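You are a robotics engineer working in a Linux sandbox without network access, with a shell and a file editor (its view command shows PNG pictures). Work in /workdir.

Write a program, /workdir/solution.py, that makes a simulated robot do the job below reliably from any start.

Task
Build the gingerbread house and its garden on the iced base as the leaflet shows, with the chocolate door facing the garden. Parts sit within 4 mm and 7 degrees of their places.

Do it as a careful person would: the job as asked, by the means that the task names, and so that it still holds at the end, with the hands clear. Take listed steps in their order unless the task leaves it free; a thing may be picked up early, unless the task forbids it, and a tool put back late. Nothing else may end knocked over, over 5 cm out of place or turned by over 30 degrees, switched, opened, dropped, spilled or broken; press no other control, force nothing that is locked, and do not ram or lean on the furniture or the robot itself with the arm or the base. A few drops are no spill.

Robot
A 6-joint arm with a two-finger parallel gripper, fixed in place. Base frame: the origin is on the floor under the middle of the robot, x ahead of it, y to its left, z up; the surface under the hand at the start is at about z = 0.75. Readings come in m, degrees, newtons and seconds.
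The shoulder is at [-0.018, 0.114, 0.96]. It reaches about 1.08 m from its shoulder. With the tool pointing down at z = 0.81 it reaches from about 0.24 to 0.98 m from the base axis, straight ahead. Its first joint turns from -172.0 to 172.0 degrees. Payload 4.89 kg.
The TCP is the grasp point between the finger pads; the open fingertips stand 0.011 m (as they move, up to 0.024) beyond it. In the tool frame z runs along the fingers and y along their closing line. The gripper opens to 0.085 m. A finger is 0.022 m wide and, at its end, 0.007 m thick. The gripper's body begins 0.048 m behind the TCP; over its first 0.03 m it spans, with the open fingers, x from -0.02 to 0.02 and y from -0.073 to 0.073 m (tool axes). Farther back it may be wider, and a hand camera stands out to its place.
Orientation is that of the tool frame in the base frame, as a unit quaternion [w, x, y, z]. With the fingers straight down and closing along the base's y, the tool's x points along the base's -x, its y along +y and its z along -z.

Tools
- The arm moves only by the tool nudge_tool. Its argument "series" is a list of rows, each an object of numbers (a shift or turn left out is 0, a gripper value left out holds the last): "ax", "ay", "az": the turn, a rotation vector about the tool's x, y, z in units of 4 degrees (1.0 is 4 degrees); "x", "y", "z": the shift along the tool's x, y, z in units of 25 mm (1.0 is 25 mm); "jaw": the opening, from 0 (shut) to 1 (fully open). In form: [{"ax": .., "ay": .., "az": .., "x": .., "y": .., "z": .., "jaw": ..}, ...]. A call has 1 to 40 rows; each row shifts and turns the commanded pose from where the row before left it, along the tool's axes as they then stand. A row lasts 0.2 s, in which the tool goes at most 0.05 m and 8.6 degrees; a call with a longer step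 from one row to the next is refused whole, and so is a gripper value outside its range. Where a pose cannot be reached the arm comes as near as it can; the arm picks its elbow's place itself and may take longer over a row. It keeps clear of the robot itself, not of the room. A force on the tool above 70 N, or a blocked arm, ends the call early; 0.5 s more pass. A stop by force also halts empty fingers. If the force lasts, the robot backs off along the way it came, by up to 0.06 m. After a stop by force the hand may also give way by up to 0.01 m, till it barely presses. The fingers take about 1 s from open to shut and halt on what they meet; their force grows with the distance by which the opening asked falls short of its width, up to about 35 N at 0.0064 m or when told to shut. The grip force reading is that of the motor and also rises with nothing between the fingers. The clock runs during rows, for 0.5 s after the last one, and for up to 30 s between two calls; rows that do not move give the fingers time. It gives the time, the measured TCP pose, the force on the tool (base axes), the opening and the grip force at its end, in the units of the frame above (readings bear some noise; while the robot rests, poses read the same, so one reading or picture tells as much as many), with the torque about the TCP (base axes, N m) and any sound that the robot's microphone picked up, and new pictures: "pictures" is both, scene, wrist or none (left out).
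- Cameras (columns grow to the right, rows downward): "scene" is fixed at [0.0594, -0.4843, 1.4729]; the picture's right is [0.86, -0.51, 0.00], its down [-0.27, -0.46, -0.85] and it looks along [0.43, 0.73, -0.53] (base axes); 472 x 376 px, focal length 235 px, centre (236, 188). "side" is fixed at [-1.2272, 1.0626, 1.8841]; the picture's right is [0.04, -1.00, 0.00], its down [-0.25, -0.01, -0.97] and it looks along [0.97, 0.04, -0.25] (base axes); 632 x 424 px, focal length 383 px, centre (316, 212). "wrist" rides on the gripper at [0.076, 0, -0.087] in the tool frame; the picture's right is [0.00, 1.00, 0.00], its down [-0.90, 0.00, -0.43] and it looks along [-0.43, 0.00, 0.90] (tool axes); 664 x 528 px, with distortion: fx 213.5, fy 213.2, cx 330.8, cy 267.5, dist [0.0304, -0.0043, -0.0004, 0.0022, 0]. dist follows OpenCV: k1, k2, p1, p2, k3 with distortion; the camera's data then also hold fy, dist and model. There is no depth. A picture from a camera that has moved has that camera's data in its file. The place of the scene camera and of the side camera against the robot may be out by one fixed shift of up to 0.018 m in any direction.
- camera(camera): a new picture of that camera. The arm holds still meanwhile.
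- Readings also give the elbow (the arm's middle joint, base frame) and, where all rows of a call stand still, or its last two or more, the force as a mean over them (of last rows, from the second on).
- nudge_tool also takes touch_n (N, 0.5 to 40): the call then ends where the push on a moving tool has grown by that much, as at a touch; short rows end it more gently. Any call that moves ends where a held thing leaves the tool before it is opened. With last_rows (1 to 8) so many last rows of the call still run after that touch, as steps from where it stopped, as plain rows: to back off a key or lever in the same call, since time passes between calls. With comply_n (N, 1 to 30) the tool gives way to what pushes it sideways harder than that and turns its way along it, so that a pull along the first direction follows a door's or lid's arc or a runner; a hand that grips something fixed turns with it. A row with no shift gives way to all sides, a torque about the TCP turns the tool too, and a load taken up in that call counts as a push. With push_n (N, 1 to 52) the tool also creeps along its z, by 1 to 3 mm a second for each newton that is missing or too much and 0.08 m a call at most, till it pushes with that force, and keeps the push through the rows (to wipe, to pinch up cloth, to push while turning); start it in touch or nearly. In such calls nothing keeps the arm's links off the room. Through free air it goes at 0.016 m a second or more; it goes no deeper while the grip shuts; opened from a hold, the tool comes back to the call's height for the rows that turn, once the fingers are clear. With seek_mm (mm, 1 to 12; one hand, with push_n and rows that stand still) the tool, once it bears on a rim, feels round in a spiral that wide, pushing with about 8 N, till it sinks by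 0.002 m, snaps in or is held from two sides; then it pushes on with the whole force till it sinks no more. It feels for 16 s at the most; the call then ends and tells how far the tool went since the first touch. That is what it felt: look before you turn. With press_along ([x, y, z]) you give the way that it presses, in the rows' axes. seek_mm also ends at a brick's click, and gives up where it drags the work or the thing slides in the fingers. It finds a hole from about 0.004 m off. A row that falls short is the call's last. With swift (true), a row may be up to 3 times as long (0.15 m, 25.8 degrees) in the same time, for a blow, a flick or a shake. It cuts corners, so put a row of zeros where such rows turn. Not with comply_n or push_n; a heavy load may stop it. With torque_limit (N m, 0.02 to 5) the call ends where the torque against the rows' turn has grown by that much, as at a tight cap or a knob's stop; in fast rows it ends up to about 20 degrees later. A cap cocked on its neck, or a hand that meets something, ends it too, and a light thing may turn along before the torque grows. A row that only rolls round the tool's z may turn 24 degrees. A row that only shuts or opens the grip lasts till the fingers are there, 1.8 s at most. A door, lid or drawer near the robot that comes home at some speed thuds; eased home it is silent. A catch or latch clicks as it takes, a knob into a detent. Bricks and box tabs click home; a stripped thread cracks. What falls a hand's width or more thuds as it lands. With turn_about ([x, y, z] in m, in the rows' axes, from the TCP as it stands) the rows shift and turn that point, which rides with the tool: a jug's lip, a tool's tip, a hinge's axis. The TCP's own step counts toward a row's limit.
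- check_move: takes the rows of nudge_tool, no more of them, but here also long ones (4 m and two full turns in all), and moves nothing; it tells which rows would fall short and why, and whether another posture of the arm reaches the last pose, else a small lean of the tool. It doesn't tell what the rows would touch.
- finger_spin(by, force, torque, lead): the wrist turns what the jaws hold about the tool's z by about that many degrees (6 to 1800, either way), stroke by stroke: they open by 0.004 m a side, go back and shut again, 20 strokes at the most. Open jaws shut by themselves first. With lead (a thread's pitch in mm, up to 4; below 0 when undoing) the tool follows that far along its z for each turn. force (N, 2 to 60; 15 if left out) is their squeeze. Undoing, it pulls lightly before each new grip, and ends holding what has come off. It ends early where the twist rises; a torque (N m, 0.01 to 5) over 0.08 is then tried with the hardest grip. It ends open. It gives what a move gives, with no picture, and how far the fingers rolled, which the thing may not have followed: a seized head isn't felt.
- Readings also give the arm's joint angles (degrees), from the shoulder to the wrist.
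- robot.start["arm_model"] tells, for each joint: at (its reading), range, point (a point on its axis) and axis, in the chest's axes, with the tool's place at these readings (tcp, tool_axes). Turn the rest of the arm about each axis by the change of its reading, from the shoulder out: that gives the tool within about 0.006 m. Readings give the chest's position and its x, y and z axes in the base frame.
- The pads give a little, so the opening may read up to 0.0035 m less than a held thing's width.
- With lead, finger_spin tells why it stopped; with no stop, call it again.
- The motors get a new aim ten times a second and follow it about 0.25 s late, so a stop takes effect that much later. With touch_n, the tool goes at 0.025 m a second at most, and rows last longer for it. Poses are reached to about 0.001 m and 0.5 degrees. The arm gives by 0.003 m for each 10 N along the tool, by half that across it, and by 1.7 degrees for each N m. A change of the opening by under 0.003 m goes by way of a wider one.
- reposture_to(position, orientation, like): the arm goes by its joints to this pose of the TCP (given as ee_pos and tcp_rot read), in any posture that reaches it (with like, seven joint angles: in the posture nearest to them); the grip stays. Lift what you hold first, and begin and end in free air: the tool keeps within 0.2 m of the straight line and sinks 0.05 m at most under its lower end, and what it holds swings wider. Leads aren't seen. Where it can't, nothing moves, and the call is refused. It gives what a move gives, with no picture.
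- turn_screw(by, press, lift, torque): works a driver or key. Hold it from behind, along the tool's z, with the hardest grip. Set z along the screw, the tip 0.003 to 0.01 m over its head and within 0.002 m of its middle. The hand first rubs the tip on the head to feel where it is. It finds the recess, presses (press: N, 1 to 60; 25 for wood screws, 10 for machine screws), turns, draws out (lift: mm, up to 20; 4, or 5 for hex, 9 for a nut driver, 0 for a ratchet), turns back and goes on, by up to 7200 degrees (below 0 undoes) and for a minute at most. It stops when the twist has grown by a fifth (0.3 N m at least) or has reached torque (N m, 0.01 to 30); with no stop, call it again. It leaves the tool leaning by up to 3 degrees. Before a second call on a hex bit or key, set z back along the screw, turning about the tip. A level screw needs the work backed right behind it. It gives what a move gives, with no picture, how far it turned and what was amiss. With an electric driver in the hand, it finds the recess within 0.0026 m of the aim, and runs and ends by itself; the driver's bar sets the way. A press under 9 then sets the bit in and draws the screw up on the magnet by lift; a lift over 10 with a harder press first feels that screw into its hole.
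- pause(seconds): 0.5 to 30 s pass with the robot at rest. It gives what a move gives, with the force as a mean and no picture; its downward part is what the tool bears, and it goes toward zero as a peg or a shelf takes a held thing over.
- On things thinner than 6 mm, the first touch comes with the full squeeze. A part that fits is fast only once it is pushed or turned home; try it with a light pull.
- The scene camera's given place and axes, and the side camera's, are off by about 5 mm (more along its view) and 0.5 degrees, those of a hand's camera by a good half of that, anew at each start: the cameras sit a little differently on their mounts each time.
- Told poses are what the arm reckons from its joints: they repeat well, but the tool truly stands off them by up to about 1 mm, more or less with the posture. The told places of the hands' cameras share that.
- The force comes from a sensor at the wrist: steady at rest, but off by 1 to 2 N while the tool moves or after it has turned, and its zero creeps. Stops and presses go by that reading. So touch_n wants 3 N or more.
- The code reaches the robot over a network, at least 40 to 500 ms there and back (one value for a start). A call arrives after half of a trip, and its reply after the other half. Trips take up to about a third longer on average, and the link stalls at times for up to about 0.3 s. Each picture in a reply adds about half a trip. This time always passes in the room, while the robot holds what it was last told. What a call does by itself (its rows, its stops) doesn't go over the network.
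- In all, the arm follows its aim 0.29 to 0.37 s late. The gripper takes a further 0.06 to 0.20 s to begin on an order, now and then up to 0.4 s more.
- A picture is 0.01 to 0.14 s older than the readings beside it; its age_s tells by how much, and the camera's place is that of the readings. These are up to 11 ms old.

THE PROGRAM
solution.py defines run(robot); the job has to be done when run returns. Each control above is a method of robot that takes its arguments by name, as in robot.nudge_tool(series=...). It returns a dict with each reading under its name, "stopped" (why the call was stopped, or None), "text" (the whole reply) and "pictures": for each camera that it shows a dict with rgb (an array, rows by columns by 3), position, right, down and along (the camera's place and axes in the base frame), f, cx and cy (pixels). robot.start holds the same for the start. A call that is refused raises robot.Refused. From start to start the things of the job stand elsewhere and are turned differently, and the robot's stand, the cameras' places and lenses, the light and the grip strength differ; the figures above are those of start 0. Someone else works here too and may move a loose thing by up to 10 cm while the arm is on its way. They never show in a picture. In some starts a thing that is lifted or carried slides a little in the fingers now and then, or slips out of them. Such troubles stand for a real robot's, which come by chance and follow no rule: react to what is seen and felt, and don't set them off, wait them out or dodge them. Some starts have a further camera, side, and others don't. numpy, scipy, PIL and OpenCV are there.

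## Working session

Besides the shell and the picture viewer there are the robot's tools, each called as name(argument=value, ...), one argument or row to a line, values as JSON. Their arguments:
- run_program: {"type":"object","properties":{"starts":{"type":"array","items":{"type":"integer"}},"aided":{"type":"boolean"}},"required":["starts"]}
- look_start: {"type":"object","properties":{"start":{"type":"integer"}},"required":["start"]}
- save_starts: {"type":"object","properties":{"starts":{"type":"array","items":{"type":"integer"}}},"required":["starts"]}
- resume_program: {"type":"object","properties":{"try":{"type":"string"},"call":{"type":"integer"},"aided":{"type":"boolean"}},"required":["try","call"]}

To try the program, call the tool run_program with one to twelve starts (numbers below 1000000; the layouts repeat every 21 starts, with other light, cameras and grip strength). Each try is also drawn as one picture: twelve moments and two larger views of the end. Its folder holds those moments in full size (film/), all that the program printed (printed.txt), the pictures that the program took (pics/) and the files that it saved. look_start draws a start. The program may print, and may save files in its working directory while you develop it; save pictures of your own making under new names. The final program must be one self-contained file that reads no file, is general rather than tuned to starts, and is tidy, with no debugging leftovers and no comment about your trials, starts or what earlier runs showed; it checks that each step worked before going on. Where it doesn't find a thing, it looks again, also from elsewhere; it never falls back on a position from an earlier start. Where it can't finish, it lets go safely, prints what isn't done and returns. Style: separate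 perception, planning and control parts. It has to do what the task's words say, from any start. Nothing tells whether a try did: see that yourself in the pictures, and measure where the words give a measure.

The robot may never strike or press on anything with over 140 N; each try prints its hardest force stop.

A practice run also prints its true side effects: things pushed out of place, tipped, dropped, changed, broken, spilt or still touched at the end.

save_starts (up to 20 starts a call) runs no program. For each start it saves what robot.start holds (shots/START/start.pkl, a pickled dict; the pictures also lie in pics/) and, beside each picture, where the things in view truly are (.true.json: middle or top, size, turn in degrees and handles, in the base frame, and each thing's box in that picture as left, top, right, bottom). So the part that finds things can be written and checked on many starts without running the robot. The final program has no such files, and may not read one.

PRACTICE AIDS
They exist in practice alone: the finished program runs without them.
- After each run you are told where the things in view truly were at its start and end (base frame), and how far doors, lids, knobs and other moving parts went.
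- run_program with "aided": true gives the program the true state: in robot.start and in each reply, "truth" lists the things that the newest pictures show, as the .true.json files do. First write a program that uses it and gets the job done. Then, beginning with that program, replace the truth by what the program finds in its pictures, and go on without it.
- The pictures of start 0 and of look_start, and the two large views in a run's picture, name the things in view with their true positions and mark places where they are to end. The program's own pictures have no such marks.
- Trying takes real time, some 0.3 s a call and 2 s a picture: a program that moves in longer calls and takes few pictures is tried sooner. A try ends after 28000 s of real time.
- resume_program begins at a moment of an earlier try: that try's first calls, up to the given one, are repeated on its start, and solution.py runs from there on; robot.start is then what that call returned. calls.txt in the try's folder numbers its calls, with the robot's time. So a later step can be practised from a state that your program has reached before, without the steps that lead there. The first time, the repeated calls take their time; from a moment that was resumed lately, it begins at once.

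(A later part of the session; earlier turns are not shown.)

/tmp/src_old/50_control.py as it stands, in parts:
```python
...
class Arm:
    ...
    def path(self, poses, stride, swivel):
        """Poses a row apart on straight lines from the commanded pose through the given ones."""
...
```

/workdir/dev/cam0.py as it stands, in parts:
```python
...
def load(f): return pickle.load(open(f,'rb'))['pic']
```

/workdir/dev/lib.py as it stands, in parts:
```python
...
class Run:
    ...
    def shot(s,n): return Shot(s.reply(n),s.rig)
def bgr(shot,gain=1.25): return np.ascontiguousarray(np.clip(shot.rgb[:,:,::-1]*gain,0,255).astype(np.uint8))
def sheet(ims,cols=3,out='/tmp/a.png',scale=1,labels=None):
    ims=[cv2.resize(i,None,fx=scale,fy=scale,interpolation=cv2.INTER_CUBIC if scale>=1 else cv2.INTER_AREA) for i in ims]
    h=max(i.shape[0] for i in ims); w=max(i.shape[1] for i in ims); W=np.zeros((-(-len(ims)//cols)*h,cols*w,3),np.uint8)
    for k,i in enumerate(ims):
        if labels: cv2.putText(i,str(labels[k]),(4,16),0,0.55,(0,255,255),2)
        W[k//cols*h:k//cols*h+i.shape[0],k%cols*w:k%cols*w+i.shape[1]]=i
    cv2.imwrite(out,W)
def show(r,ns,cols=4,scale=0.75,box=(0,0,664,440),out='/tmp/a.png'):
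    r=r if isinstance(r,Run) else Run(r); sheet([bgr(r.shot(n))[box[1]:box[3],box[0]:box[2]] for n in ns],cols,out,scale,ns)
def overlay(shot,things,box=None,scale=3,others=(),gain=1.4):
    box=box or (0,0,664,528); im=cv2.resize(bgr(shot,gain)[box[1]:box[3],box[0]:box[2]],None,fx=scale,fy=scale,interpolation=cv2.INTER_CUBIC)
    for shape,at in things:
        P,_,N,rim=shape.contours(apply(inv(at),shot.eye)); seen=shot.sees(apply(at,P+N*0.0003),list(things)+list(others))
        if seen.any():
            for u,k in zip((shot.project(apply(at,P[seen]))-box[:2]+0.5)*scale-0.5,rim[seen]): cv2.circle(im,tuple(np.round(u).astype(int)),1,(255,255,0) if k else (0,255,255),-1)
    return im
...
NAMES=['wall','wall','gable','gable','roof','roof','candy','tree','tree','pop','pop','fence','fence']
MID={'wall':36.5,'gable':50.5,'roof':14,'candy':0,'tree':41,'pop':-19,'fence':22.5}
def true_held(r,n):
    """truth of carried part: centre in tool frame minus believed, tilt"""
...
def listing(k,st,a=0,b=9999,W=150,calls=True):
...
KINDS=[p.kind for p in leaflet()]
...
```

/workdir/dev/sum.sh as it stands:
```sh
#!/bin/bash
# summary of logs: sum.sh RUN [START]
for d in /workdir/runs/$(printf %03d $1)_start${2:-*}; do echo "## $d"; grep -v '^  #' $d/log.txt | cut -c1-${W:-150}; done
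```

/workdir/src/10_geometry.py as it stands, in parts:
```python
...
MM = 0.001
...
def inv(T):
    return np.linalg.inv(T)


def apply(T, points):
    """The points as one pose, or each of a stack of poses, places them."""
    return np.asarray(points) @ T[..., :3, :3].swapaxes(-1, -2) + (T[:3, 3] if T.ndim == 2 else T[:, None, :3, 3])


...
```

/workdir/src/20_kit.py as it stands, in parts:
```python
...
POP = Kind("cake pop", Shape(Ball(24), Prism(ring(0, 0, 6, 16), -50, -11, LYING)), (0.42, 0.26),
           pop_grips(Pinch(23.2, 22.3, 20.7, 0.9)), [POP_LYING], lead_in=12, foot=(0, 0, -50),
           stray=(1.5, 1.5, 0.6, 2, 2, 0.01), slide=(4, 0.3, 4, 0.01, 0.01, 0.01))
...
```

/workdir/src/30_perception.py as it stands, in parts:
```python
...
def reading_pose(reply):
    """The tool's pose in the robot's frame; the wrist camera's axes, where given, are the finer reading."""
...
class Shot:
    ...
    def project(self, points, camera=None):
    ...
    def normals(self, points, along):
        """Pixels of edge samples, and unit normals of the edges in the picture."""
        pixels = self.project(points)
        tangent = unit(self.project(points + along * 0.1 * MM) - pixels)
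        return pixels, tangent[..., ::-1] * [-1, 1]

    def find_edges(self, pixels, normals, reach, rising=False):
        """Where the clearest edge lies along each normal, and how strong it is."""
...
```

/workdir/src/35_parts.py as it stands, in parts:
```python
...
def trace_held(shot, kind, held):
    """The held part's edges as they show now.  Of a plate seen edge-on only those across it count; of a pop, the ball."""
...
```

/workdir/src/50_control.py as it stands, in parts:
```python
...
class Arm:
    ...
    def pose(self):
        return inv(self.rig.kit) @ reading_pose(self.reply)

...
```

View /tmp/a.png

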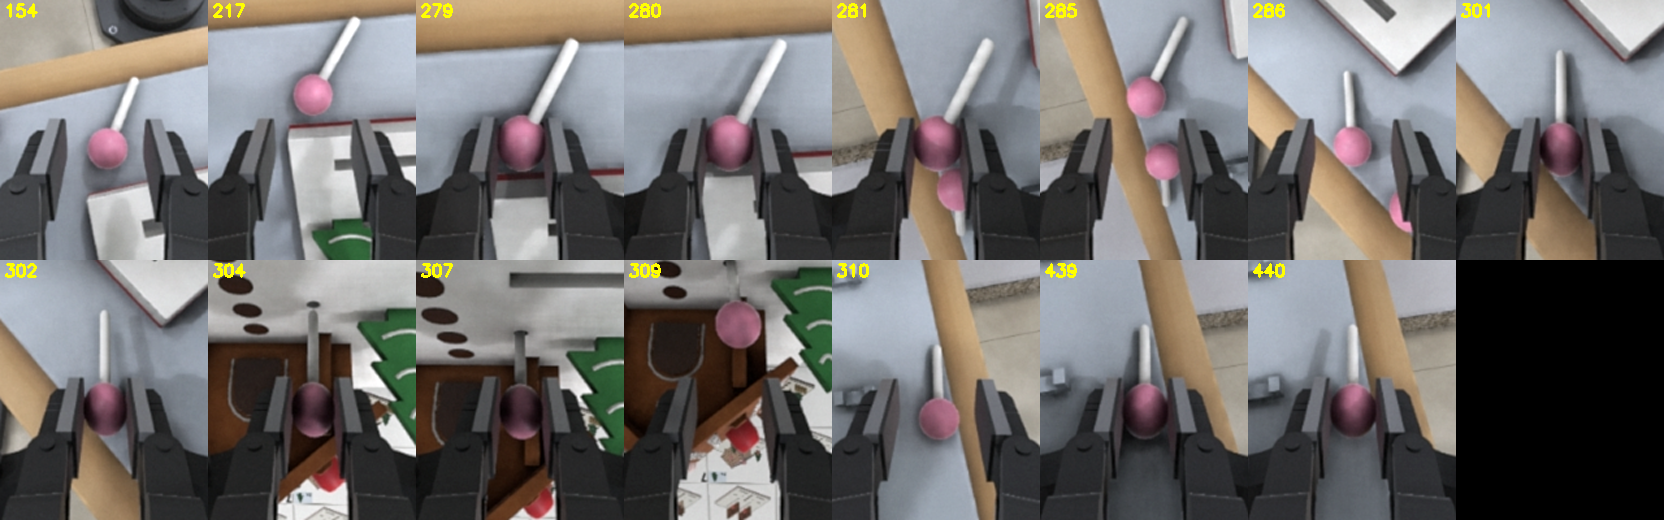

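```bash
cd /workdir && for s in 106 108 110; do W=150 dev/sum.sh 25 $s | grep -v -e '^spot' -e 'search cake' -e register -e align | sed 's/  */ /g' | head -42; done
```

```text
## /workdir/runs/025_start106
calibrate [639.67 364.18 776.14 0.00 0.00 -45.00] [-1.57 -0.48 -2.23 0.15 -0.08 0.47] [ 0.84 0.85 0.89] 0.994
===== wall
fit wall [-179.83 55.98 -18.00 0.00 0.00 89.97] [ 0.98 -0.17 0.00 0.00 -0.00 -0.03] 0.894 grip 0 0.02 0.111 None
 follow 1.0 [ 0.00 0.00 0.07 -0.00 -0.04 -0.00] 1.0 0.114
 follow 0.94 [ 0.12 0.00 -0.20 -0.00 0.14 -0.00] 0.94 0.439
 follow 1.0 [-0.01 0.00 0.05 -0.00 -0.10 0.00] 1.0 0.204
 seated [ 0.18 -0.07 0.79 -0.24 0.07 0.00] [ 0.18 -0.07 0.72 0.18 -0.07 0.86]
 inspect [-0.15 -0.31 0.60 -0.17 -0.29 0.13] 0.71 0.92
===== wall
fit wall [-225.10 55.84 -18.00 0.00 -0.00 90.00] [ 0.84 0.10 0.00 -0.00 -0.00 -0.00] 0.919 grip 0 0.015 6.611 None
 follow 1.0 [-0.01 0.00 0.06 -0.00 -0.03 0.00] 1.0 0.102
 follow 0.75 [ 0.44 0.00 -0.71 -0.00 0.57 0.00] 1.0 1.717
 follow 0.33 [-0.76 -0.00 0.04 0.00 1.58 -0.00] 1.0 2.041
 seated [ 0.36 -0.05 7.18 -0.01 1.45 0.01] [ 0.35 -0.04 5.64 0.38 -0.06 8.72]
 follow 0.56 [ 0.47 0.00 -0.41 -0.00 -1.07 -0.00] 1.0 1.756
trouble: it slid in the fingers
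 follow 1.0 [-0.09 0.00 0.23 0.00 -0.16 -0.00] 1.0 0.496
fit wall [-225.43 56.49 -18.00 0.00 -0.00 89.87] [ 0.65 0.33 -0.00 0.00 0.00 -0.13] 0.881 grip 0 0.02 4.111 None
 follow 0.0 [ 0.06 0.00 12.53 0.00 -0.04 0.00] 1.0 12.579
 follow 0.75 [ 0.30 0.00 -0.77 0.00 0.66 -0.00] 1.0 1.912
trouble: it slid in the fingers
 follow 1.0 [-0.03 -0.00 0.18 -0.00 -0.06 0.00] 1.0 0.276
fit wall [-225.50 56.47 -18.00 0.00 -0.00 89.84] [-0.02 0.08 0.00 -0.00 -0.00 -0.02] 0.906 grip 0 0.02 4.11 None
 follow 1.0 [-0.01 -0.00 -0.04 -0.00 -0.03 0.00] 1.0 0.083
 follow 0.0 [ 5.23 -0.00 3.24 0.00 1.38 -0.00] 0.0 8.3
trouble: it slipped out of the fingers
search wall [-213.02 52.12 0.00] [-204.46 54.60 -18.00 0.00 0.00 -90.47] 0.725
fit wall [-204.48 56.81 -18.00 0.00 0.00 -90.31] [-2.21 -0.03 0.00 -0.00 0.00 0.16] 0.775 grip 1 0.02 0.106 None
 follow 0.64 [ 0.86 0.00 -1.54 -0.00 1.12 0.00] 0.86 3.501
 follow 0.79 [ 0.85 0.00 -1.49 0.00 1.12 -0.00] 0.86 3.456
 follow 0.0 [-0.13 0.00 -2.59 -0.00 6.33 -0.00] 0.86 11.938
 seated [ 7.78 -0.67 8.59 0.17 -6.27 0.18] [ 7.42 -0.49 15.24 8.15 -0.85 1.93]
 follow 0.71 [ 0.47 -0.00 -0.96 -0.00 0.90 0.00] 0.79 2.452
trouble: it slid in the fingers
 follow 0.79 [-0.08 0.00 0.07 -0.00 0.36 0.00] 0.79 0.557
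fit wall [-204.24 59.02 -18.00 0.00 -0.00 -90.62] [-2.21 0.22 -0.00 0.00 -0.00 -0.31] 0.772 grip 1 0.02 0.108 None
 follow 0.85 [ 0.70 -0.00 -1.27 -0.00 1.03 0.00] 0.85 3.052
 follow 0.85 [ 0.78 0.00 -1.38 0.00 0.98 -0.00] 0.85 3.098
 follow 0.1 [ 0.81 0.00 -2.24 -0.00 5.14 -0.00] 0.92 10.389
 seated [ 5.94 -0.10 8.04 -0.07 -5.13 0.18] [ 5.69 0.09 13.49 6.18 -0.29 2.59]
 follow 0.85 [-0.78 -0.00 -0.37 0.00 1.47 -0.00] 0.92 2.254
## /workdir/runs/025_start108
calibrate [569.56 363.16 775.00 0.00 0.00 -45.15] [ 1.32 -0.33 -5.92 0.08 -0.07 -0.05] [ 1.04 1.10 1.22] 0.998
===== wall
fit wall [-180.10 55.04 -18.00 0.00 0.00 89.93] [ 0.04 0.10 0.00 0.00 -0.00 -0.07] 0.906 grip 0 0.02 0.111 None
 follow 1.0 [-0.02 -0.00 0.06 0.00 0.00 -0.00] 1.0 0.065
 follow 0.58 [ 0.77 0.00 2.69 -0.00 1.12 0.00] 0.92 4.41
trouble: it slid in the fingers
 follow 0.75 [-0.57 0.00 1.10 0.00 -1.07 -0.00] 0.83 2.952
fit wall [-180.45 56.83 -18.00 0.00 -0.00 90.98] [ 1.79 0.35 0.00 -0.00 -0.00 1.06] 0.671 grip 0 0.02 0.11 None
 follow 1.0 [ 0.01 0.00 -0.06 -0.00 -0.03 0.00] 1.0 0.1
 follow 0.58 [ 0.44 -0.00 -0.66 -0.00 0.60 0.00] 0.92 1.722
trouble: it slid in the fingers
 follow 0.58 [-0.42 0.00 0.60 -0.00 -0.62 0.00] 0.92 1.713
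fit wall [-180.15 56.96 -18.00 0.00 -0.00 90.29] [ 0.12 -0.30 -0.00 0.00 0.00 -0.70] 0.656 grip 0 0.02 0.122 None
 follow 1.0 [ 0.01 -0.00 -0.00 -0.00 0.01 0.00] 1.0 0.018
 follow 0.42 [ 0.48 0.00 1.66 0.00 0.82 0.00] 1.0 2.913
trouble: it slid in the fingers
 follow 0.58 [-0.36 -0.00 0.66 -0.00 -0.74 -0.00] 0.92 1.911
fit wall [-179.99 58.32 -18.00 0.00 0.00 89.92] [ 1.36 -0.17 -0.00 -0.00 0.00 -0.37] 0.625 grip 0 0.02 0.114 None
 follow 1.0 [-0.00 0.00 0.03 -0.00 -0.00 -0.00] 1.0 0.036
 follow 1.0 [ 0.29 0.00 -0.42 -0.00 0.31 0.00] 1.0 0.985
 follow 0.5 [-1.05 -0.00 0.50 -0.00 0.84 0.00] 1.0 1.397
 seated [ 1.29 0.07 7.30 0.12 0.58 0.14] [ 1.28 0.22 6.69 1.29 -0.08 7.92]
 follow 0.58 [ 0.65 -0.00 -0.89 -0.00 0.06 -0.00] 0.92 1.193
trouble: it slid in the fingers
 follow 0.67 [ 0.65 -0.00 -0.87 -0.00 0.06 0.00] 0.92 1.176
fit wall [-180.00 56.94 -18.00 0.00 -0.00 89.84] [-1.38 0.01 0.00 0.00 -0.00 -0.08] 0.669 grip 0 0.02 0.11 None
 follow 1.0 [-0.01 0.00 -0.01 0.00 0.00 0.00] 1.0 0.016
 follow 1.0 [ 0.80 -0.00 -1.32 -0.00 0.85 0.00] 1.0 2.869
 follow 0.71 [ 0.33 0.00 2.86 -0.00 2.71 0.00] 0.0 6.682
 seated [ 0.32 -0.16 8.11 0.14 0.16 0.12] [ 0.32 -0.03 7.94 0.32 -0.29 8.27]
 follow 0.73 [ 0.49 -0.00 -0.31 0.00 -0.89 0.00] 0.91 1.369
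 follow 0.57 [ 0.56 0.00 2.39 -0.00 3.11 0.00] 0.0 7.027
 seated [-0.23 0.13 1.32 0.13 -0.01 0.10] [-0.23 0.24 1.33 -0.23 0.03 1.31]
 inspect [ 0.06 -0.11 0.38 0.08 -0.21 -0.57] 0.415 0.72
===== wall
fit wall [-224.82 54.79 -18.00 0.00 -0.00 89.90] [-0.21 -0.18 0.00 0.00 -0.00 -0.10] 0.938 grip 0 0.015 6.611 None
 follow 1.0 [ 0.01 -0.00 -0.04 -0.00 -0.01 0.00] 1.0 0.054
 follow 0.09 [-5.80 0.00 0.96 0.00 3.38 -0.00] 0.91 4.717
trouble: it slipped out of the fingers
search wall [-132.27 43.53 0.00] [-166.06 51.97 -14.91 -52.27 52.03 -78.82] 0.966
fit wall [-166.03 52.59 -14.94 -52.36 52.33 -78.64] [-0.62 0.04 0.02 -0.27 0.06 0.14] 0.94 grip 209 0.085 21.111 [-34.19 -90.81 4.80 -84.
## /workdir/runs/025_start110
calibrate [568.88 363.72 775.22 0.00 0.00 -44.96] [ 1.82 2.67 1.71 0.19 -0.33 0.28] [ 1.05 1.06 1.11] 0.999
===== wall
fit wall [-179.84 55.97 -18.00 0.00 -0.00 90.00] [ 0.97 -0.16 0.00 -0.00 -0.00 -0.00] 0.944 grip 0 0.02 0.111 None
 follow 0.17 [ 4.45 -0.00 -0.49 -0.00 -3.06 -0.00] 0.5 3.981
 follow 0.33 [-0.42 0.00 5.43 -0.00 -0.49 -0.00] 0.5 6.037
trouble: it slipped out of the fingers
search wall [-113.39 45.89 0.00] [-147.30 54.95 4.00 69.94 68.25 68.25] 0.941
fit wall [-147.13 55.25 4.00 70.00 68.15 68.15] [ 0.30 0.00 0.16 0.00 -0.14 0.00] 0.877 grip 125 0.085 13.096 [ -66.50 -140.00 44.50 
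trouble: the fingers did not get hold of it
fit wall [-146.75 59.94 4.00 69.95 68.23 68.23] [ 4.70 -0.00 0.26 0.00 0.11 -0.00] 0.916 grip 147 0.085 13.094 [ -66.50 -140.00 44.50 
fit wall [-146.79 60.42 4.00 69.98 68.19 68.19] [ 0.48 -0.00 -0.05 -0.00 -0.05 -0.00] 0.914 grip 129 0.085 13.095 [ -66.50 -140.00 44.50 
trouble: the fingers did not get hold of it
fit wall [-147.41 61.46 4.00 69.99 68.16 68.16] [ 1.02 0.00 -0.65 0.00 -0.04 0.00] 0.825 grip 151 0.085 13.095 [ -66.50 -140.00 44.50 
trouble: the fingers did not get hold of it
fit wall [-147.49 62.75 4.00 69.97 68.20 68.20] [ 1.29 -0.00 -0.12 0.00 0.05 -0.00] 0.891 grip 147 0.085 13.094 [ -66.50 -140.00 44.50 
trouble: the fingers did not get hold of it
fit wall [-147.54 63.92 4.00 70.08 68.02 68.02] [ 1.17 0.00 -0.08 -0.00 -0.25 0.00] 0.843 grip 195 0.085 14.095 [ -66.50 -140.00 44.50 
trouble: the fingers did not get hold of it
fit wall [-147.90 64.03 4.00 70.00 68.16 68.16] [ 0.10 -0.00 -0.36 -0.00 0.19 -0.00] 0.917 grip 191 0.085 14.092 [ -66.50 -140.00 44.50 
trouble: the fingers did not get hold of it
fit wall [-147.46 68.48 2.27 70.29 67.61 68.09] [ 4.46 -1.73 0.32 -0.13 -0.43 0.26] 0.966 grip 261 0.085 15.094 [ -66.50 -140.00 44.50 
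fit wall [-147.66 68.76 1.55 70.32 67.34 68.37] [ 0.26 -0.72 -0.21 -0.21 0.00 0.26] 0.921 grip 257 0.085 15.09 [ -66.50 -140.00 44.50 
trouble: the fingers did not get hold of it
fit wall [-148.10 69.26 2.04 70.25 67.57 68.42] [ 0.49 0.49 -0.45 0.08 0.18 -0.07] 0.953 grip 261 0.085 15.091 [ -66.50 -140.00 44.50 
trouble: the fingers did not get hold of it
fit wall [-149.12 67.71 1.60 70.40 66.91 68.43] [-1.58 -0.43 -0.98 -0.31 -0.43 0.25] 0.824 grip 125 0.085 19.092 [ -66.50 -140.00 44.50 
trouble: the fingers did not get hold of it
fit wall [-148.89 67.99 1.59 70.21 67.09 68.83] [ 0.29 -0.01 0.22 -0.09 0.40 0.09] 0.841 grip 127 0.085 19.089 [ -66.50 -140.00 44.50 
trouble: the fingers did not get hold of it
fit wall [-149.53 66.00 1.89 70.41 67.14 69.21] [-2.01 0.34 -0.58 0.07 0.22 0.34] 0.571 grip 147 0.085 19.094 [ -66.50 -140.00 44.50 
trouble: the fingers did not get hold of it
fit wall [-149.20 66.32 1.80 70.40 66.67 68.97] [ 0.33 -0.10 0.32 -0.24 -0.43 -0.05] 0.645 grip 149 0.085 19.096 [ -66.50 -140.00 44.50 
trouble: the fingers did not get hold of it
fit wall [-149.33 68.22 4.00 70.07 68.04 68.04] [ 1.93 2.16 -0.16 0.82 0.34 -1.08] 0.833 grip 131 0.085 19.093 [ -66.50 -140.00 44.50 
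trouble: the fingers did not get hold of it
TROUBLE it would not go into its place
real time 640.686 cpu 98.559 3.13.15 (main, Aug 5 2026, 12:25:43) [GCC 15.3.0]
```

```bash
cd /workdir/dev && cat > /tmp/t.py <<'E'
from lib import *
for k,st in ((25,106),(25,108),(25,110),(23,101),(23,102)):
    r=Run(k,st); n=[n for n,c in r.calls.items() if 'left the tool' in (c['stopped'] or '')][0]
    print('##',k,st)
    for m in range(n-4,n+2):
        c=r.calls[m]; T=inv(r.kit)@reading_pose(c); th=true_held(r,m) if m in r.pics else None
        print(m,c['time'],c['call'][:1],len(c['args'].get('series',[])),T[:3,3]*1000,c['wrist_force'],'w%.1f'%(c['width']*1000),'g',c['gripper_force'],(c['stopped'] or '')[:50],'' if th is None else th, [l for l in c['text'].split('\n') if 'sound' in l or 'hear' in l])
E
python3 - < /tmp/t.py | sed 's/  */ /g' | cut -c1-220
```

```text
## 25 106
75 194.2 n 10 [-225.00 57.01 60.76] [0.0, -0.1, 0.1] w20.5 g 0.0 []
76 195.7 n 1 [-225.14 57.01 60.86] [0.1, -0.1, 0.2] w6.8 g 20.4 []
77 195.7 c 0 [-225.14 57.01 60.86] [0.1, -0.1, 0.2] w6.8 g 20.4 []
78 198.2 n 6 [-225.21 56.38 76.86] [0.1, -0.1, -0.7] w6.8 g 20.4 (array([ 1.30, 0.05, 0.64]), 0, -90) []
79 201.7 n 20 [-143.18 50.02 83.96] [0.8, -0.5, 0.3] w5.3 g 0.1 stopped in row 9: the held thing left the tool; th []
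80 201.7 c 0 [-143.18 50.02 83.96] [0.8, -0.5, 0.3] w5.3 g 0.1 (array([-4.98, 60.74, 23.79]), 0, -90) []
## 25 108
120 320.6 n 10 [-224.72 54.77 62.60] [-0.2, 0.7, -0.3] w14.8 g 0.3 []
121 322.0 n 1 [-224.72 54.77 62.70] [-0.4, 0.7, -0.2] w7.6 g 13.4 []
122 322.0 c 0 [-224.72 54.77 62.70] [-0.4, 0.7, -0.2] w7.6 g 13.4 []
123 324.6 n 5 [-224.79 54.56 76.20] [-0.4, -0.5, -1.1] w7.6 g 13.3 (array([-0.18, 1.27, -1.00]), 0, -90) []
124 328.8 n 20 [-135.18 47.23 91.40] [-0.4, -0.2, -0.5] w4.0 g 0.0 stopped in row 11: the held thing left the tool; t []
125 328.8 c 0 [-135.18 47.23 91.40] [-0.4, -0.2, -0.5] w4.0 g 0.0 (array([-4.81, -0.96, 47.21]), 68, -90) []
## 25 110
14 54.2 n 10 [-179.74 55.65 61.08] [-0.2, 0.0, 0.2] w20.0 g 0.0 []
15 55.6 n 1 [-179.74 55.65 61.08] [-0.3, -0.1, 0.2] w7.6 g 9.6 []
16 55.6 c 0 [-179.74 55.65 61.08] [-0.3, -0.1, 0.2] w7.6 g 9.6 []
17 57.8 n 6 [-180.31 56.64 76.18] [-0.1, 0.1, -0.9] w7.6 g 11.0 (array([ 0.68, 0.19, 13.82]), 1, -90) []
18 61.3 n 23 [-81.31 53.87 92.38] [0.2, -1.2, -0.7] w3.6 g 0.0 stopped in row 9: the held thing left the tool; th []
19 61.3 c 0 [-81.31 53.87 92.38] [0.2, -1.2, -0.7] w3.6 g 0.0 (array([-4.53, 29.97, 45.49]), 90, -91) []
## 23 101
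15 54.1 n 10 [-180.20 56.02 62.27] [-0.1, 0.1, -0.1] w20.4 g 0.0 []
16 55.4 n 1 [-180.20 56.02 62.27] [-0.1, 0.4, 0.2] w7.6 g 19.8 []
17 55.4 c 0 [-180.20 56.02 62.27] [-0.1, 0.4, 0.2] w7.6 g 19.8 []
18 57.2 n 5 [-179.99 54.96 76.17] [0.0, 0.2, -0.9] w7.6 g 19.5 (array([ 1.40, 0.17, 0.63]), 0, -90) []
19 60.9 n 33 [-135.65 52.28 91.17] [0.4, -0.2, -0.4] w3.6 g 0.0 stopped in row 9: the held thing left the tool; th []
20 60.9 c 0 [-135.65 52.28 91.17] [0.4, -0.2, -0.4] w3.6 g 0.0 (array([-1.31, -2.10, 48.63]), 68, -90) []
## 23 102
54 146.0 n 10 [-274.94 56.38 81.29] [0.0, 0.1, -0.1] w19.9 g 0.1 []
55 147.4 n 1 [-274.94 56.38 81.29] [0.0, 0.1, 0.0] w7.6 g 9.4 []
56 147.4 c 0 [-274.94 56.38 81.29] [0.0, 0.1, 0.0] w7.6 g 9.4 []
57 149.6 n 6 [-275.51 55.53 96.69] [-0.2, 0.5, -1.1] w7.6 g 9.3 (array([ 0.94, 0.98, -0.39]), 0, -90) []
58 152.6 n 40 [-203.60 41.98 105.29] [0.2, 0.0, -0.8] w4.5 g 0.0 stopped in row 8: the held thing left the tool; th []
59 152.6 c 0 [-203.60 41.98 105.29] [0.2, 0.0, -0.8] w4.5 g 0.0 (array([-10.75, -0.69, 58.18]), 90, -87) []
```

```bash
cd /workdir/dev && cat > /tmp/t.py <<'E'
from lib import *
listing(25,106,20,62,110,calls=False)
print('####')
listing(25,108,10,75,110,calls=False)
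E
python3 - < /tmp/t.py | grep -v -e register -e align -e '^fit' | sed 's/  */ /g; s/F\[[^]]*\]//; s/h[0-9-]* l[0-9]*//' | cut -c1-150
```

```text
 #25 t78.8 n12 [ 42.50 40.55 68.66]   w0.0076 g9.4 PIC touch_n=5 TRUE [ 0.80 -0.10 -0.40] tilt 0 yaw -90
 follow 1.0 [-0.01 0.00 0.05 -0.00 -0.10 0.00] 1.0 0.204
 seated [ 0.18 -0.07 0.79 -0.24 0.07 0.00] [ 0.18 -0.07 0.72 0.18 -0.07 0.86]
 inspect [-0.15 -0.31 0.60 -0.17 -0.29 0.13] 0.71 0.92
===== wall
 #33 t95.9 n6 [-224.78 56.09 76.36]   w0.0076 g8.0 PIC TRUE [ 0.50 0.40 0.60] tilt 0 yaw -90
 follow 1.0 [-0.01 0.00 0.06 -0.00 -0.03 0.00] 1.0 0.102
 #35 t103.5 n3 [-43.27 39.77 84.46]   w0.0076 g8.3 PIC TRUE [ 0.40 0.20 -0.30] tilt 0 yaw -90
 follow 0.75 [ 0.44 0.00 -0.71 -0.00 0.57 0.00] 1.0 1.717
 #42 t116.7 n12 [-42.77 40.83 74.56]   w0.0076 g8.0 PIC touch_n=5 stopped in row 9: t TRUE [ 0.90 -0.00 -0.20] tilt 2 yaw -90
 follow 0.33 [-0.76 -0.00 0.04 0.00 1.58 -0.00] 1.0 2.041
 seated [ 0.36 -0.05 7.18 -0.01 1.45 0.01] [ 0.35 -0.04 5.64 0.38 -0.06 8.72]
 #43 t118.8 n4 [-42.77 37.30 84.56]   w0.0076 g8.2 PIC TRUE [ 1.00 -0.10 -0.20] tilt 1 yaw -90
 follow 0.56 [ 0.47 0.00 -0.41 -0.00 -1.07 -0.00] 1.0 1.756
trouble: it slid in the fingers
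 #45 t126.7 n19 [-224.93 55.81 80.56]   w0.0076 g8.5 PIC TRUE [ 0.50 0.10 0.20] tilt 0 yaw -90
 follow 1.0 [-0.09 0.00 0.23 0.00 -0.16 -0.00] 1.0 0.496
####
search cake pop [283.08 -45.47 26.53] [279.81 -49.72 34.00 -0.32 -0.22 0.00] 0.931
===== wall
 #18 t65.6 n5 [-180.11 55.10 75.80]   w0.0059 g32.2 PIC TRUE [-0.50 1.40 -0.70] tilt 0 yaw -90
 follow 1.0 [-0.02 -0.00 0.06 0.00 0.00 -0.00] 1.0 0.065
 #20 t74.2 n3 [ 42.74 40.48 85.70]   w0.0059 g32.7 PIC TRUE [-0.70 1.20 3.20] tilt 0 yaw -90
 follow 0.58 [ 0.77 0.00 2.69 -0.00 1.12 0.00] 0.92 4.41
trouble: it slid in the fingers
 #22 t83.2 n23 [-180.17 54.60 84.60]   w0.0059 g32.2 PIC TRUE [-1.70 1.00 0.40] tilt 1 yaw -90
 follow 0.75 [-0.57 0.00 1.10 0.00 -1.07 -0.00] 0.83 2.952
 #45 t127.7 n6 [-180.53 56.23 76.70]   w0.0059 g8.3 PIC TRUE [ 0.60 1.50 -0.70] tilt 0 yaw -89
 follow 1.0 [ 0.01 0.00 -0.06 -0.00 -0.03 0.00] 1.0 0.1
 #47 t135.9 n3 [ 42.46 40.90 83.90]   w0.0059 g8.1 PIC TRUE [ 0.10 1.30 -1.50] tilt 0 yaw -90
 follow 0.58 [ 0.44 -0.00 -0.66 -0.00 0.60 0.00] 0.92 1.722
trouble: it slid in the fingers
 #49 t145.0 n23 [-180.04 58.42 81.10]   w0.0059 g8.6 PIC TRUE [ 0.30 1.30 -0.60] tilt 1 yaw -89
 follow 0.58 [-0.42 0.00 0.60 -0.00 -0.62 0.00] 0.92 1.713
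 #65 t177.2 n6 [-180.25 56.94 76.40]   w0.0059 g8.4 PIC TRUE [-0.10 1.20 -1.50] tilt 0 yaw -90
 follow 1.0 [ 0.01 -0.00 -0.00 -0.00 0.01 0.00] 1.0 0.018
 #67 t186.0 n4 [ 43.10 39.98 84.30]   w0.0059 g8.5 PIC TRUE [-0.70 1.00 1.40] tilt 0 yaw -90
 follow 0.42 [ 0.48 0.00 1.66 0.00 0.82 0.00] 1.0 2.913
trouble: it slid in the fingers
 #69 t195.0 n23 [-179.69 58.21 84.10]   w0.0059 g9.0 PIC TRUE [-0.70 1.70 -0.50] tilt 1 yaw -90
 follow 0.58 [-0.36 -0.00 0.66 -0.00 -0.74 -0.00] 0.92 1.911
```

```bash
cd /workdir/dev && cat > /tmp/t.py <<'E'
from lib import *
for d in sorted(glob.glob('/workdir/runs/0*')):
    k=int(d.split('/')[-1][:3])
    if k<9 or not os.path.exists(d+'/calls.pkl'): continue
    cs=pickle.load(open(d+'/calls.pkl','rb')); out=''; prev=None; t0=0
    if 'carried' not in cs[-1]: continue
    for c in cs:
        i=c['carried']
        if i is not None and prev is None: out+=' '+NAMES[i][0]; t0=c['time']
        if i is not None and 'left the tool' in (c['stopped'] or '') and c['call']!='camera': out+='!(%.0fs)'%(c['time']-t0)
        prev=i
    print(d.split('/')[-1],out)
E
python3 - < /tmp/t.py
```

```text
010_start0  w
011_start0 
011_start1 
011_start2 
011_start3 
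012_start0  w w
012_start1  w w
015_start0  w w g g r r c t t p
015_start1  w w g g r r c t t
016_start0 
017_start0 
018_start0 
019_start2 
019_start25 
020_start100  w w g g g r r c t t p
020_start101  w w w g!(5s) g r r r r r r r c t t p p f f
020_start102  w w g g r r c t t p p p f f f f f f f f f
020_start103  w w g g r!(7s) r r t t p p f f f f f f f
020_start104  w w w g g r r t t t p p f f f f
020_start105  w w g g!(7s) r r r!(95s) r
021_start2  p!(0s) p!(0s)
021_start7  p!(0s)
022_start10 
022_start7 
023_start101  w!(4s)
023_start102  w w g!(3s)
023_start103  w w g g r
024_start100  w w w!(0s) w
024_start103  w w w w w g g
024_start104  w w w w w g g!(8s) g
025_start106  w w w w!(4s) w w w w!(3s) w w!(4s) w w
025_start107  w w g g r r c t t p p!(26s)
025_start108  w w w w w w!(4s) w
025_start109  w w g g r r c t t p!(12s)
025_start110  w!(4s)
025_start111  w w g g r r c t t p p p
```

```bash
cd /workdir/dev && cat > /tmp/t.py <<'E'
from lib import *
listing(25,110,26,52,190)
r=Run(25,110); ns=[n for n in r.pics if 19<=n<=50][:8]; show(r,ns,4,0.62)
E
python3 - < /tmp/t.py | sed 's/  */ /g' | cut -c1-175
```

```text
 #26 t77.5 n7 [-113.74 -3.80 134.98] h90 l5 F[0.8, -0.1, -0.1] w0.04 g0.0 PIC 
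search wall [-113.39 45.89 0.00] [-147.30 54.95 4.00 69.94 68.25 68.25] 0.941
 #27 t91.7 n10 [-111.10 28.79 65.98] h88 l38 F[0.6, 0.0, -0.8] w0.0853 g0.1 PIC 
fit wall [-147.13 55.25 4.00 70.00 68.15 68.15] [ 0.30 0.00 0.16 0.00 -0.14 0.00] 0.877 grip 125 0.085 13.096 [ -66.50 -140.00 44.50 0.00 90.00 0.00]
 #28 t94.1 n3 [-111.88 29.85 58.68] h89 l38 F[0.4, 0.0, -0.2] w0.0853 g0.0 
 #29 t96.9 n10 [-110.61 29.15 20.88] h89 l38 F[-0.2, 0.0, -0.3] w0.0853 g0.1 touch_n=4 
 #30 t99.0 n1 [-110.89 29.01 20.18] h89 l38 F[0.0, -0.1, -0.2] w0.0712 g1.7 stopped in row 1: the held thing left the tool; the commanded pose is now the measured one 
 #31 t100.6 n2 [-110.89 28.86 20.38] h89 l38 F[0.3, 0.0, -0.2] w0.0708 g2.4 
 #32 t102.4 n2 [-110.96 28.79 20.58] h89 l38 F[0.2, 0.1, 0.0] w0.0708 g3.1 
 #33 t104.2 n2 [-110.82 28.65 20.68] h89 l38 F[0.1, 0.1, -0.4] w0.0708 g3.0 
 #34 t105.8 n2 [-110.96 28.51 19.88] h89 l38 F[0.2, -0.4, -0.1] w0.0708 g2.8 
 #35 t107.8 n2 [-110.96 28.37 20.18] h89 l38 F[0.1, -0.8, -0.1] w0.07 g4.6 
 #36 t109.8 n2 [-110.54 29.36 20.28] h89 l38 F[0.1, -0.7, -0.5] w0.0704 g4.0 
 #37 t111.7 n2 [-110.68 29.22 20.48] h89 l38 F[0.2, -1.0, 0.0] w0.0704 g3.6 
 #38 t113.5 n2 [-110.61 29.15 20.78] h89 l38 F[0.0, -0.6, 0.3] w0.07 g4.7 
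 #39 t115.3 n2 [-110.68 28.93 19.88] h89 l38 F[-0.3, -0.6, 0.0] w0.0704 g3.6 
 #40 t117.1 n2 [-110.68 28.93 20.08] h89 l38 F[-0.2, -0.4, -0.3] w0.0704 g3.5 
 #41 t119.0 n2 [-110.68 28.79 20.28] h89 l38 F[0.1, -0.4, 0.1] w0.0704 g4.3 
 #42 t121.0 n2 [-110.75 28.72 20.28] h89 l38 F[-0.2, -0.2, -0.3] w0.0704 g2.8 
 #43 t122.4 n1 [-110.82 28.65 20.28] h89 l38 F[0.0, -0.3, -0.8] w0.0853 g0.2 
 #44 t124.4 n6 [-111.32 29.43 65.28] h89 l38 F[0.1, 0.3, -1.4] w0.0853 g0.1 
trouble: the fingers did not get hold of it
 #45 t130.3 n6 [-109.86 77.37 66.28] h89 l38 F[-0.8, -0.4, -0.8] w0.0853 g0.1 PIC 
fit wall [-146.75 59.94 4.00 69.95 68.23 68.23] [ 4.70 -0.00 0.26 0.00 0.11 -0.00] 0.916 grip 147 0.085 13.094 [ -66.50 -140.00 44.50 0.00 90.00 0.00]
 #46 t137.3 n6 [-110.89 30.42 65.28] h89 l48 F[0.4, 0.4, -1.1] w0.0853 g0.0 PIC 
fit wall [-146.79 60.42 4.00 69.98 68.19 68.19] [ 0.48 -0.00 -0.05 -0.00 -0.05 -0.00] 0.914 grip 129 0.085 13.095 [ -66.50 -140.00 44.50 0.00 90.00 0.00]
 #47 t139.5 n3 [-111.24 31.62 58.18] h88 l48 F[-0.2, 0.1, -0.8] w0.0853 g0.0 
 #48 t142.3 n10 [-111.31 31.27 20.58] h88 l48 F[0.5, 0.0, 0.1] w0.0853 g0.0 touch_n=4 
 #49 t143.7 n1 [-111.31 31.13 20.78] h88 l48 F[0.4, 0.0, 0.5] w0.0712 g2.6 
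 #50 t145.6 n2 [-111.31 30.99 20.78] h88 l48 F[0.2, -0.2, 0.4] w0.0708 g2.1 
 #51 t147.4 n2 [-111.31 30.84 20.98] h88 l48 F[0.0, -0.2, 0.8] w0.0708 g2.3 
 #52 t149.0 n2 [-111.24 31.76 21.38] h88 l48 F[1.0, -0.1, 1.7] w0.0704 g4.0 
```

View /tmp/a.png

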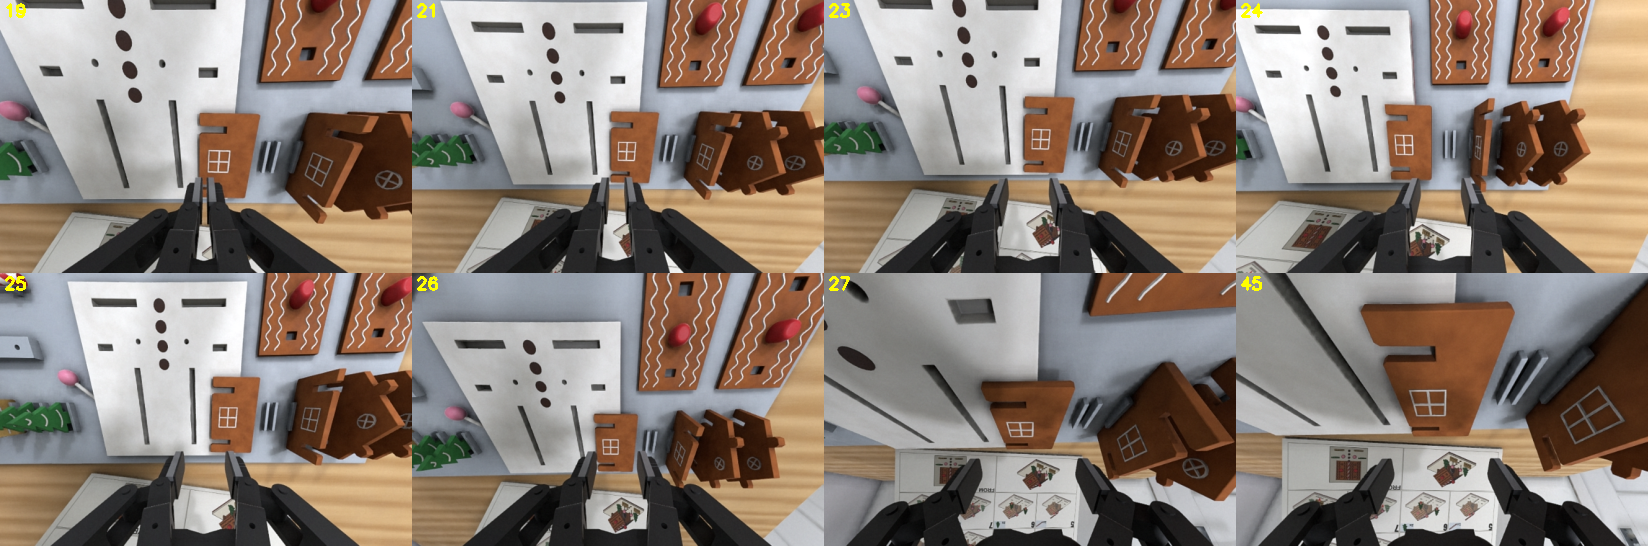

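```bash
cd /workdir/dev && cat >> lib.py <<'E'
def holds_of(r):
    """(part index, tracing picture, first held, later pictures) for each hold of a run"""
    out=[]; prev=None
    for n,c in r.calls.items():
        i=c['carried']
        if i is not None and prev is None: out.append([i,max(m for m in r.pics if m<n),c['held'],[]])
        if i is not None and n in r.pics: out[-1][3].append(n)
        prev=i
    return out
def true_move(r,n,i,held):
    c=r.calls[n]; tool=inv(r.kit)@reading_pose(c); mid=apply(tool@held,[0,0,MID[NAMES[i]]*MM])
    ts=[apply(inv(r.kit),t['centre']) for t in c.get('truth',[]) if NAMES[i] in t['name'] and 'leaflet' not in t['name']]
    if not ts: return np.full(3,np.nan)
    t=min(ts,key=lambda t:np.linalg.norm(t-mid)); return (apply(inv(tool),t)-apply(inv(tool),mid))*1000
E
cat > /tmp/t.py <<'E'
from lib import *
ims=[];lab=[]
for k,st,js in ((25,108,(0,1)),(25,107,(2,7)),(24,100,(1,))):
    r=Run(k,st); H=holds_of(r)
    for j in js:
        i,n0,held,ns=H[j]; kind=KINDS[i]; s0=r.shot(n0); tr=trace_held(s0,kind,held)
        for n in [n0]+ns[1:2]:
            s=r.shot(n); pose=s.tool@held; P,A,_,_=tr.columns
            px,nn=s.normals(apply(pose,P),A@pose[:3,:3].T); f,stg=s.find_edges(px,nn,3)
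            if n!=n0: print(st,kind.name,n,true_move(r,n,i,held),np.round(((f-px)*nn).sum(1),1)[:24], np.round(px[:24,1]))
            box=(230,60,430,460); im=cv2.resize(bgr(s,1.3)[box[1]:box[3],box[0]:box[2]],None,fx=1.6,fy=1.6,interpolation=cv2.INTER_CUBIC)
            for u in px: cv2.circle(im,tuple(np.round((u-box[:2]+.5)*1.6).astype(int)),1,(255,255,0),-1)
            ims.append(im); lab.append(f'{st} {n}')
sheet(ims,5,labels=lab)
E
python3 - < /tmp/t.py | sed 's/  */ /g; s/\.00//g; s/0 / /g'
```

```text
108 wall 2 [-0.7 1.25 3.21] [-0.9 2.3 -1 -0.9 2.1 1.1 0.7 -0.1 0.4 1.8 1.7  -0.5 -2.7  -0.3 0.1 -2.1 0.2 -2.6 -2.5 -2.6 0.2 -2.60] [ 378 377 377 377 37 371 371 372 364 364 364 36 26 26 254 254 254 254 235 235 235 235
 235 235]
108 wall 47 [ 0.07 1.27 -1.50] [-1.4 0.1 -0.4 1.7 -0.7 -0.1 0.1 -0.2 -1.5 - - 0.1 -1.1 0.1 -0.7   - 0.2 1.5 - -  1.50] [ 38 377 377 376 372 371 371 371 364 364 364 364 259 258 259 252 252 252 252 234 233 233
 233 234]
107 gable 51 [ 0.14 1.84 -0.02] [-0.1 -0.1 -0.1 - 1.8 1.1 0.3 2.3 - 0.4 0.3 0.6 -0.2 0.4 0.3 0.5 -0.1 -0.2 0.2  0.6 0.8 0.2 -0.20] [ 186 186 186 186 194 194 194 194 229 229 229 229 229 229 229 229 245 245 245 245 252 252
 252 252]
107 tree 127 [-0.71 -0.22 -0.32] [-0.1 -0.7 -0.5 -0.1 0.9 0.5 -1.4 0.5 0.9 0.5 1.5 -0.4 0.2 0.3 0.4 0.40] [ 332 332 332 333 287 287 287 287 265 265 262 266 246 246 246 246]
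10 wall 52 [ 3.82 -0.18 8.46] [-0.9 1.9 -0.4 0.7 -0.3 -0.8 0.7 -1.4 0.7 -1 -1.1 -2 0.7  1.1 -0.4 -0.9 -1.1 1.3 1.1 -2 -0.7 0.8 -2.10] [ 316 316 316 316 316 316 316 316 316 316 314 315 315 314 315 314 314 314 315 316 316 316
 316 316]
```

View /tmp/a.png

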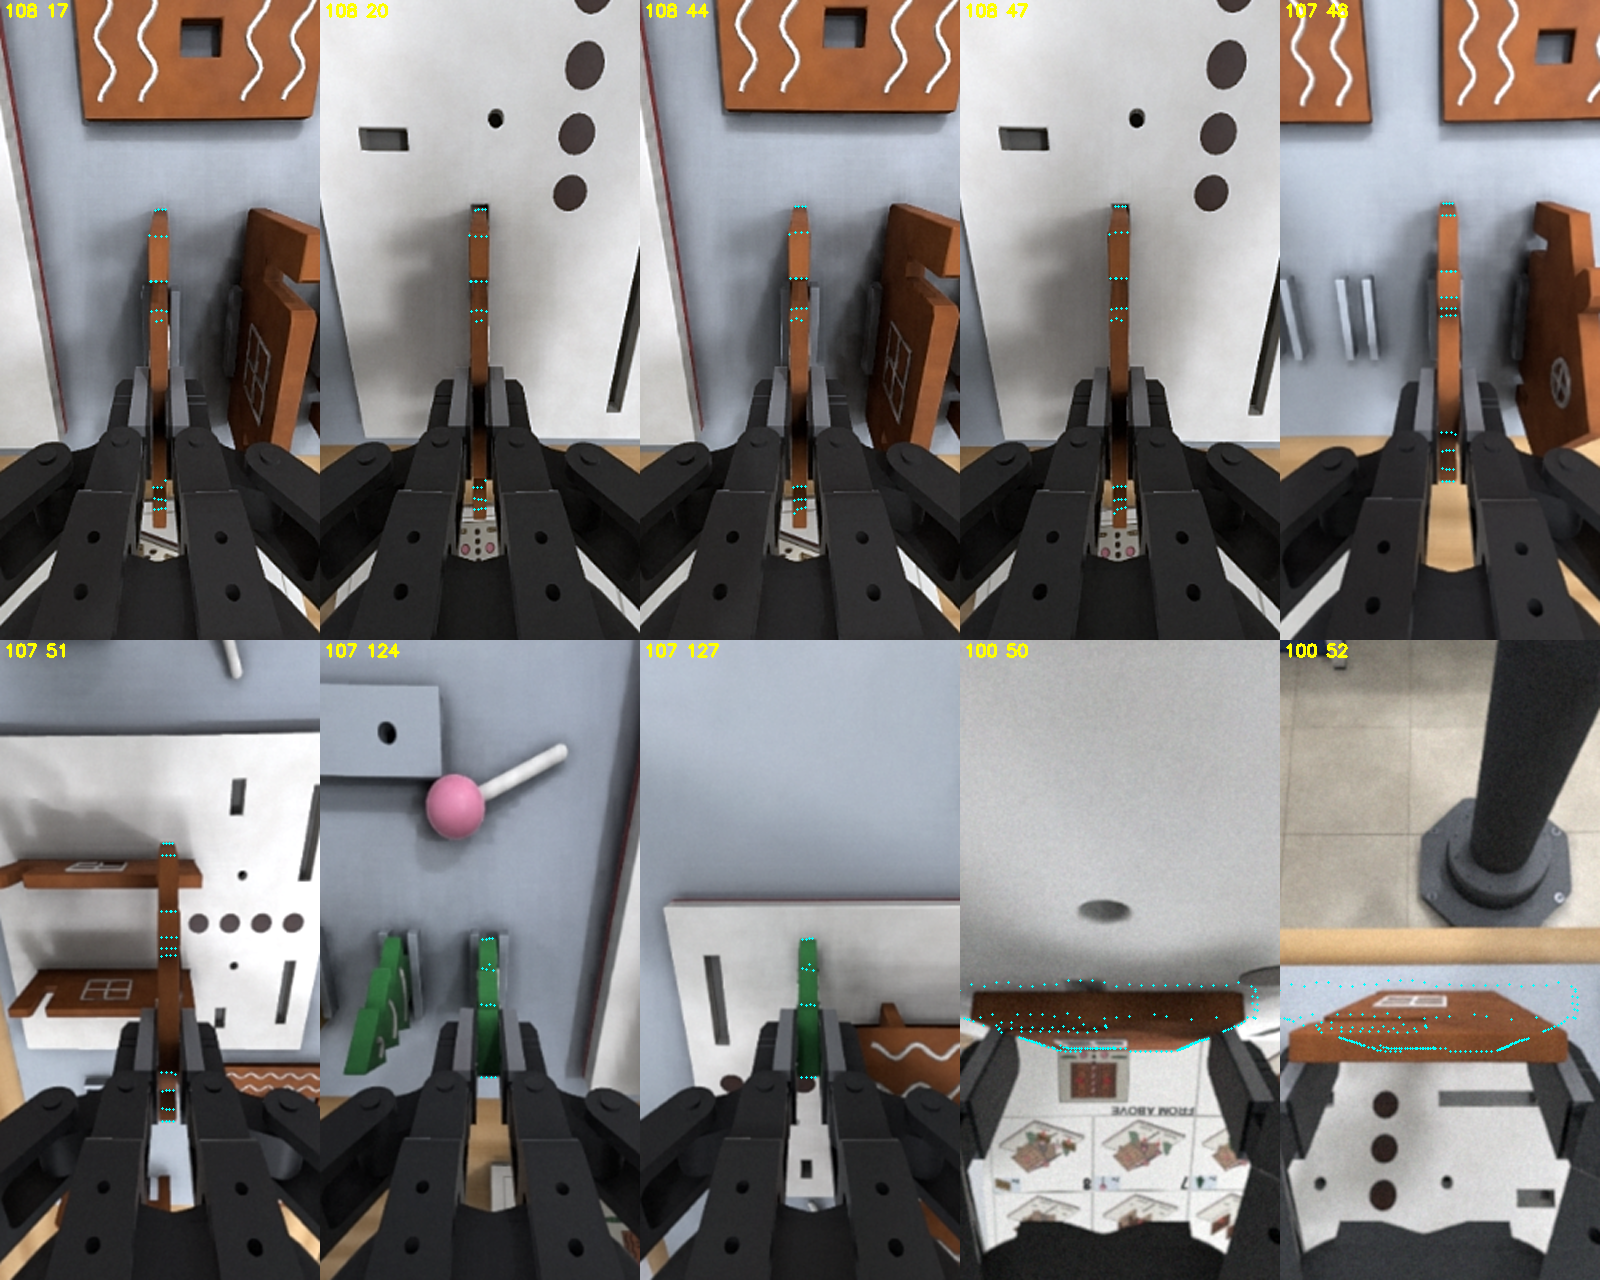

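```bash
cd /workdir/dev && cat > /tmp/t.py <<'E'
from lib import *
ims=[];lab=[]
for k,st in ((25,107),(25,109),(25,111)):
    r=Run(k,st)
    for i,n0,held,ns in holds_of(r):
        if KINDS[i] is not POP: continue
        for n in [n0,ns[1]]:
            s=r.shot(n); tip=s.project(apply(s.tool@held,[[0,0,-0.045]]))[0].astype(int)
            box=(tip[0]-14,tip[1]-20,tip[0]+14,tip[1]+20)
            ims.append(overlay(s,[(POP.shape,s.tool@held)],box,9,gain=1.1)); lab.append(f'{st} {n}')
sheet(ims,6,labels=lab)
E
python3 - < /tmp/t.py
```

```text
(no output)
```

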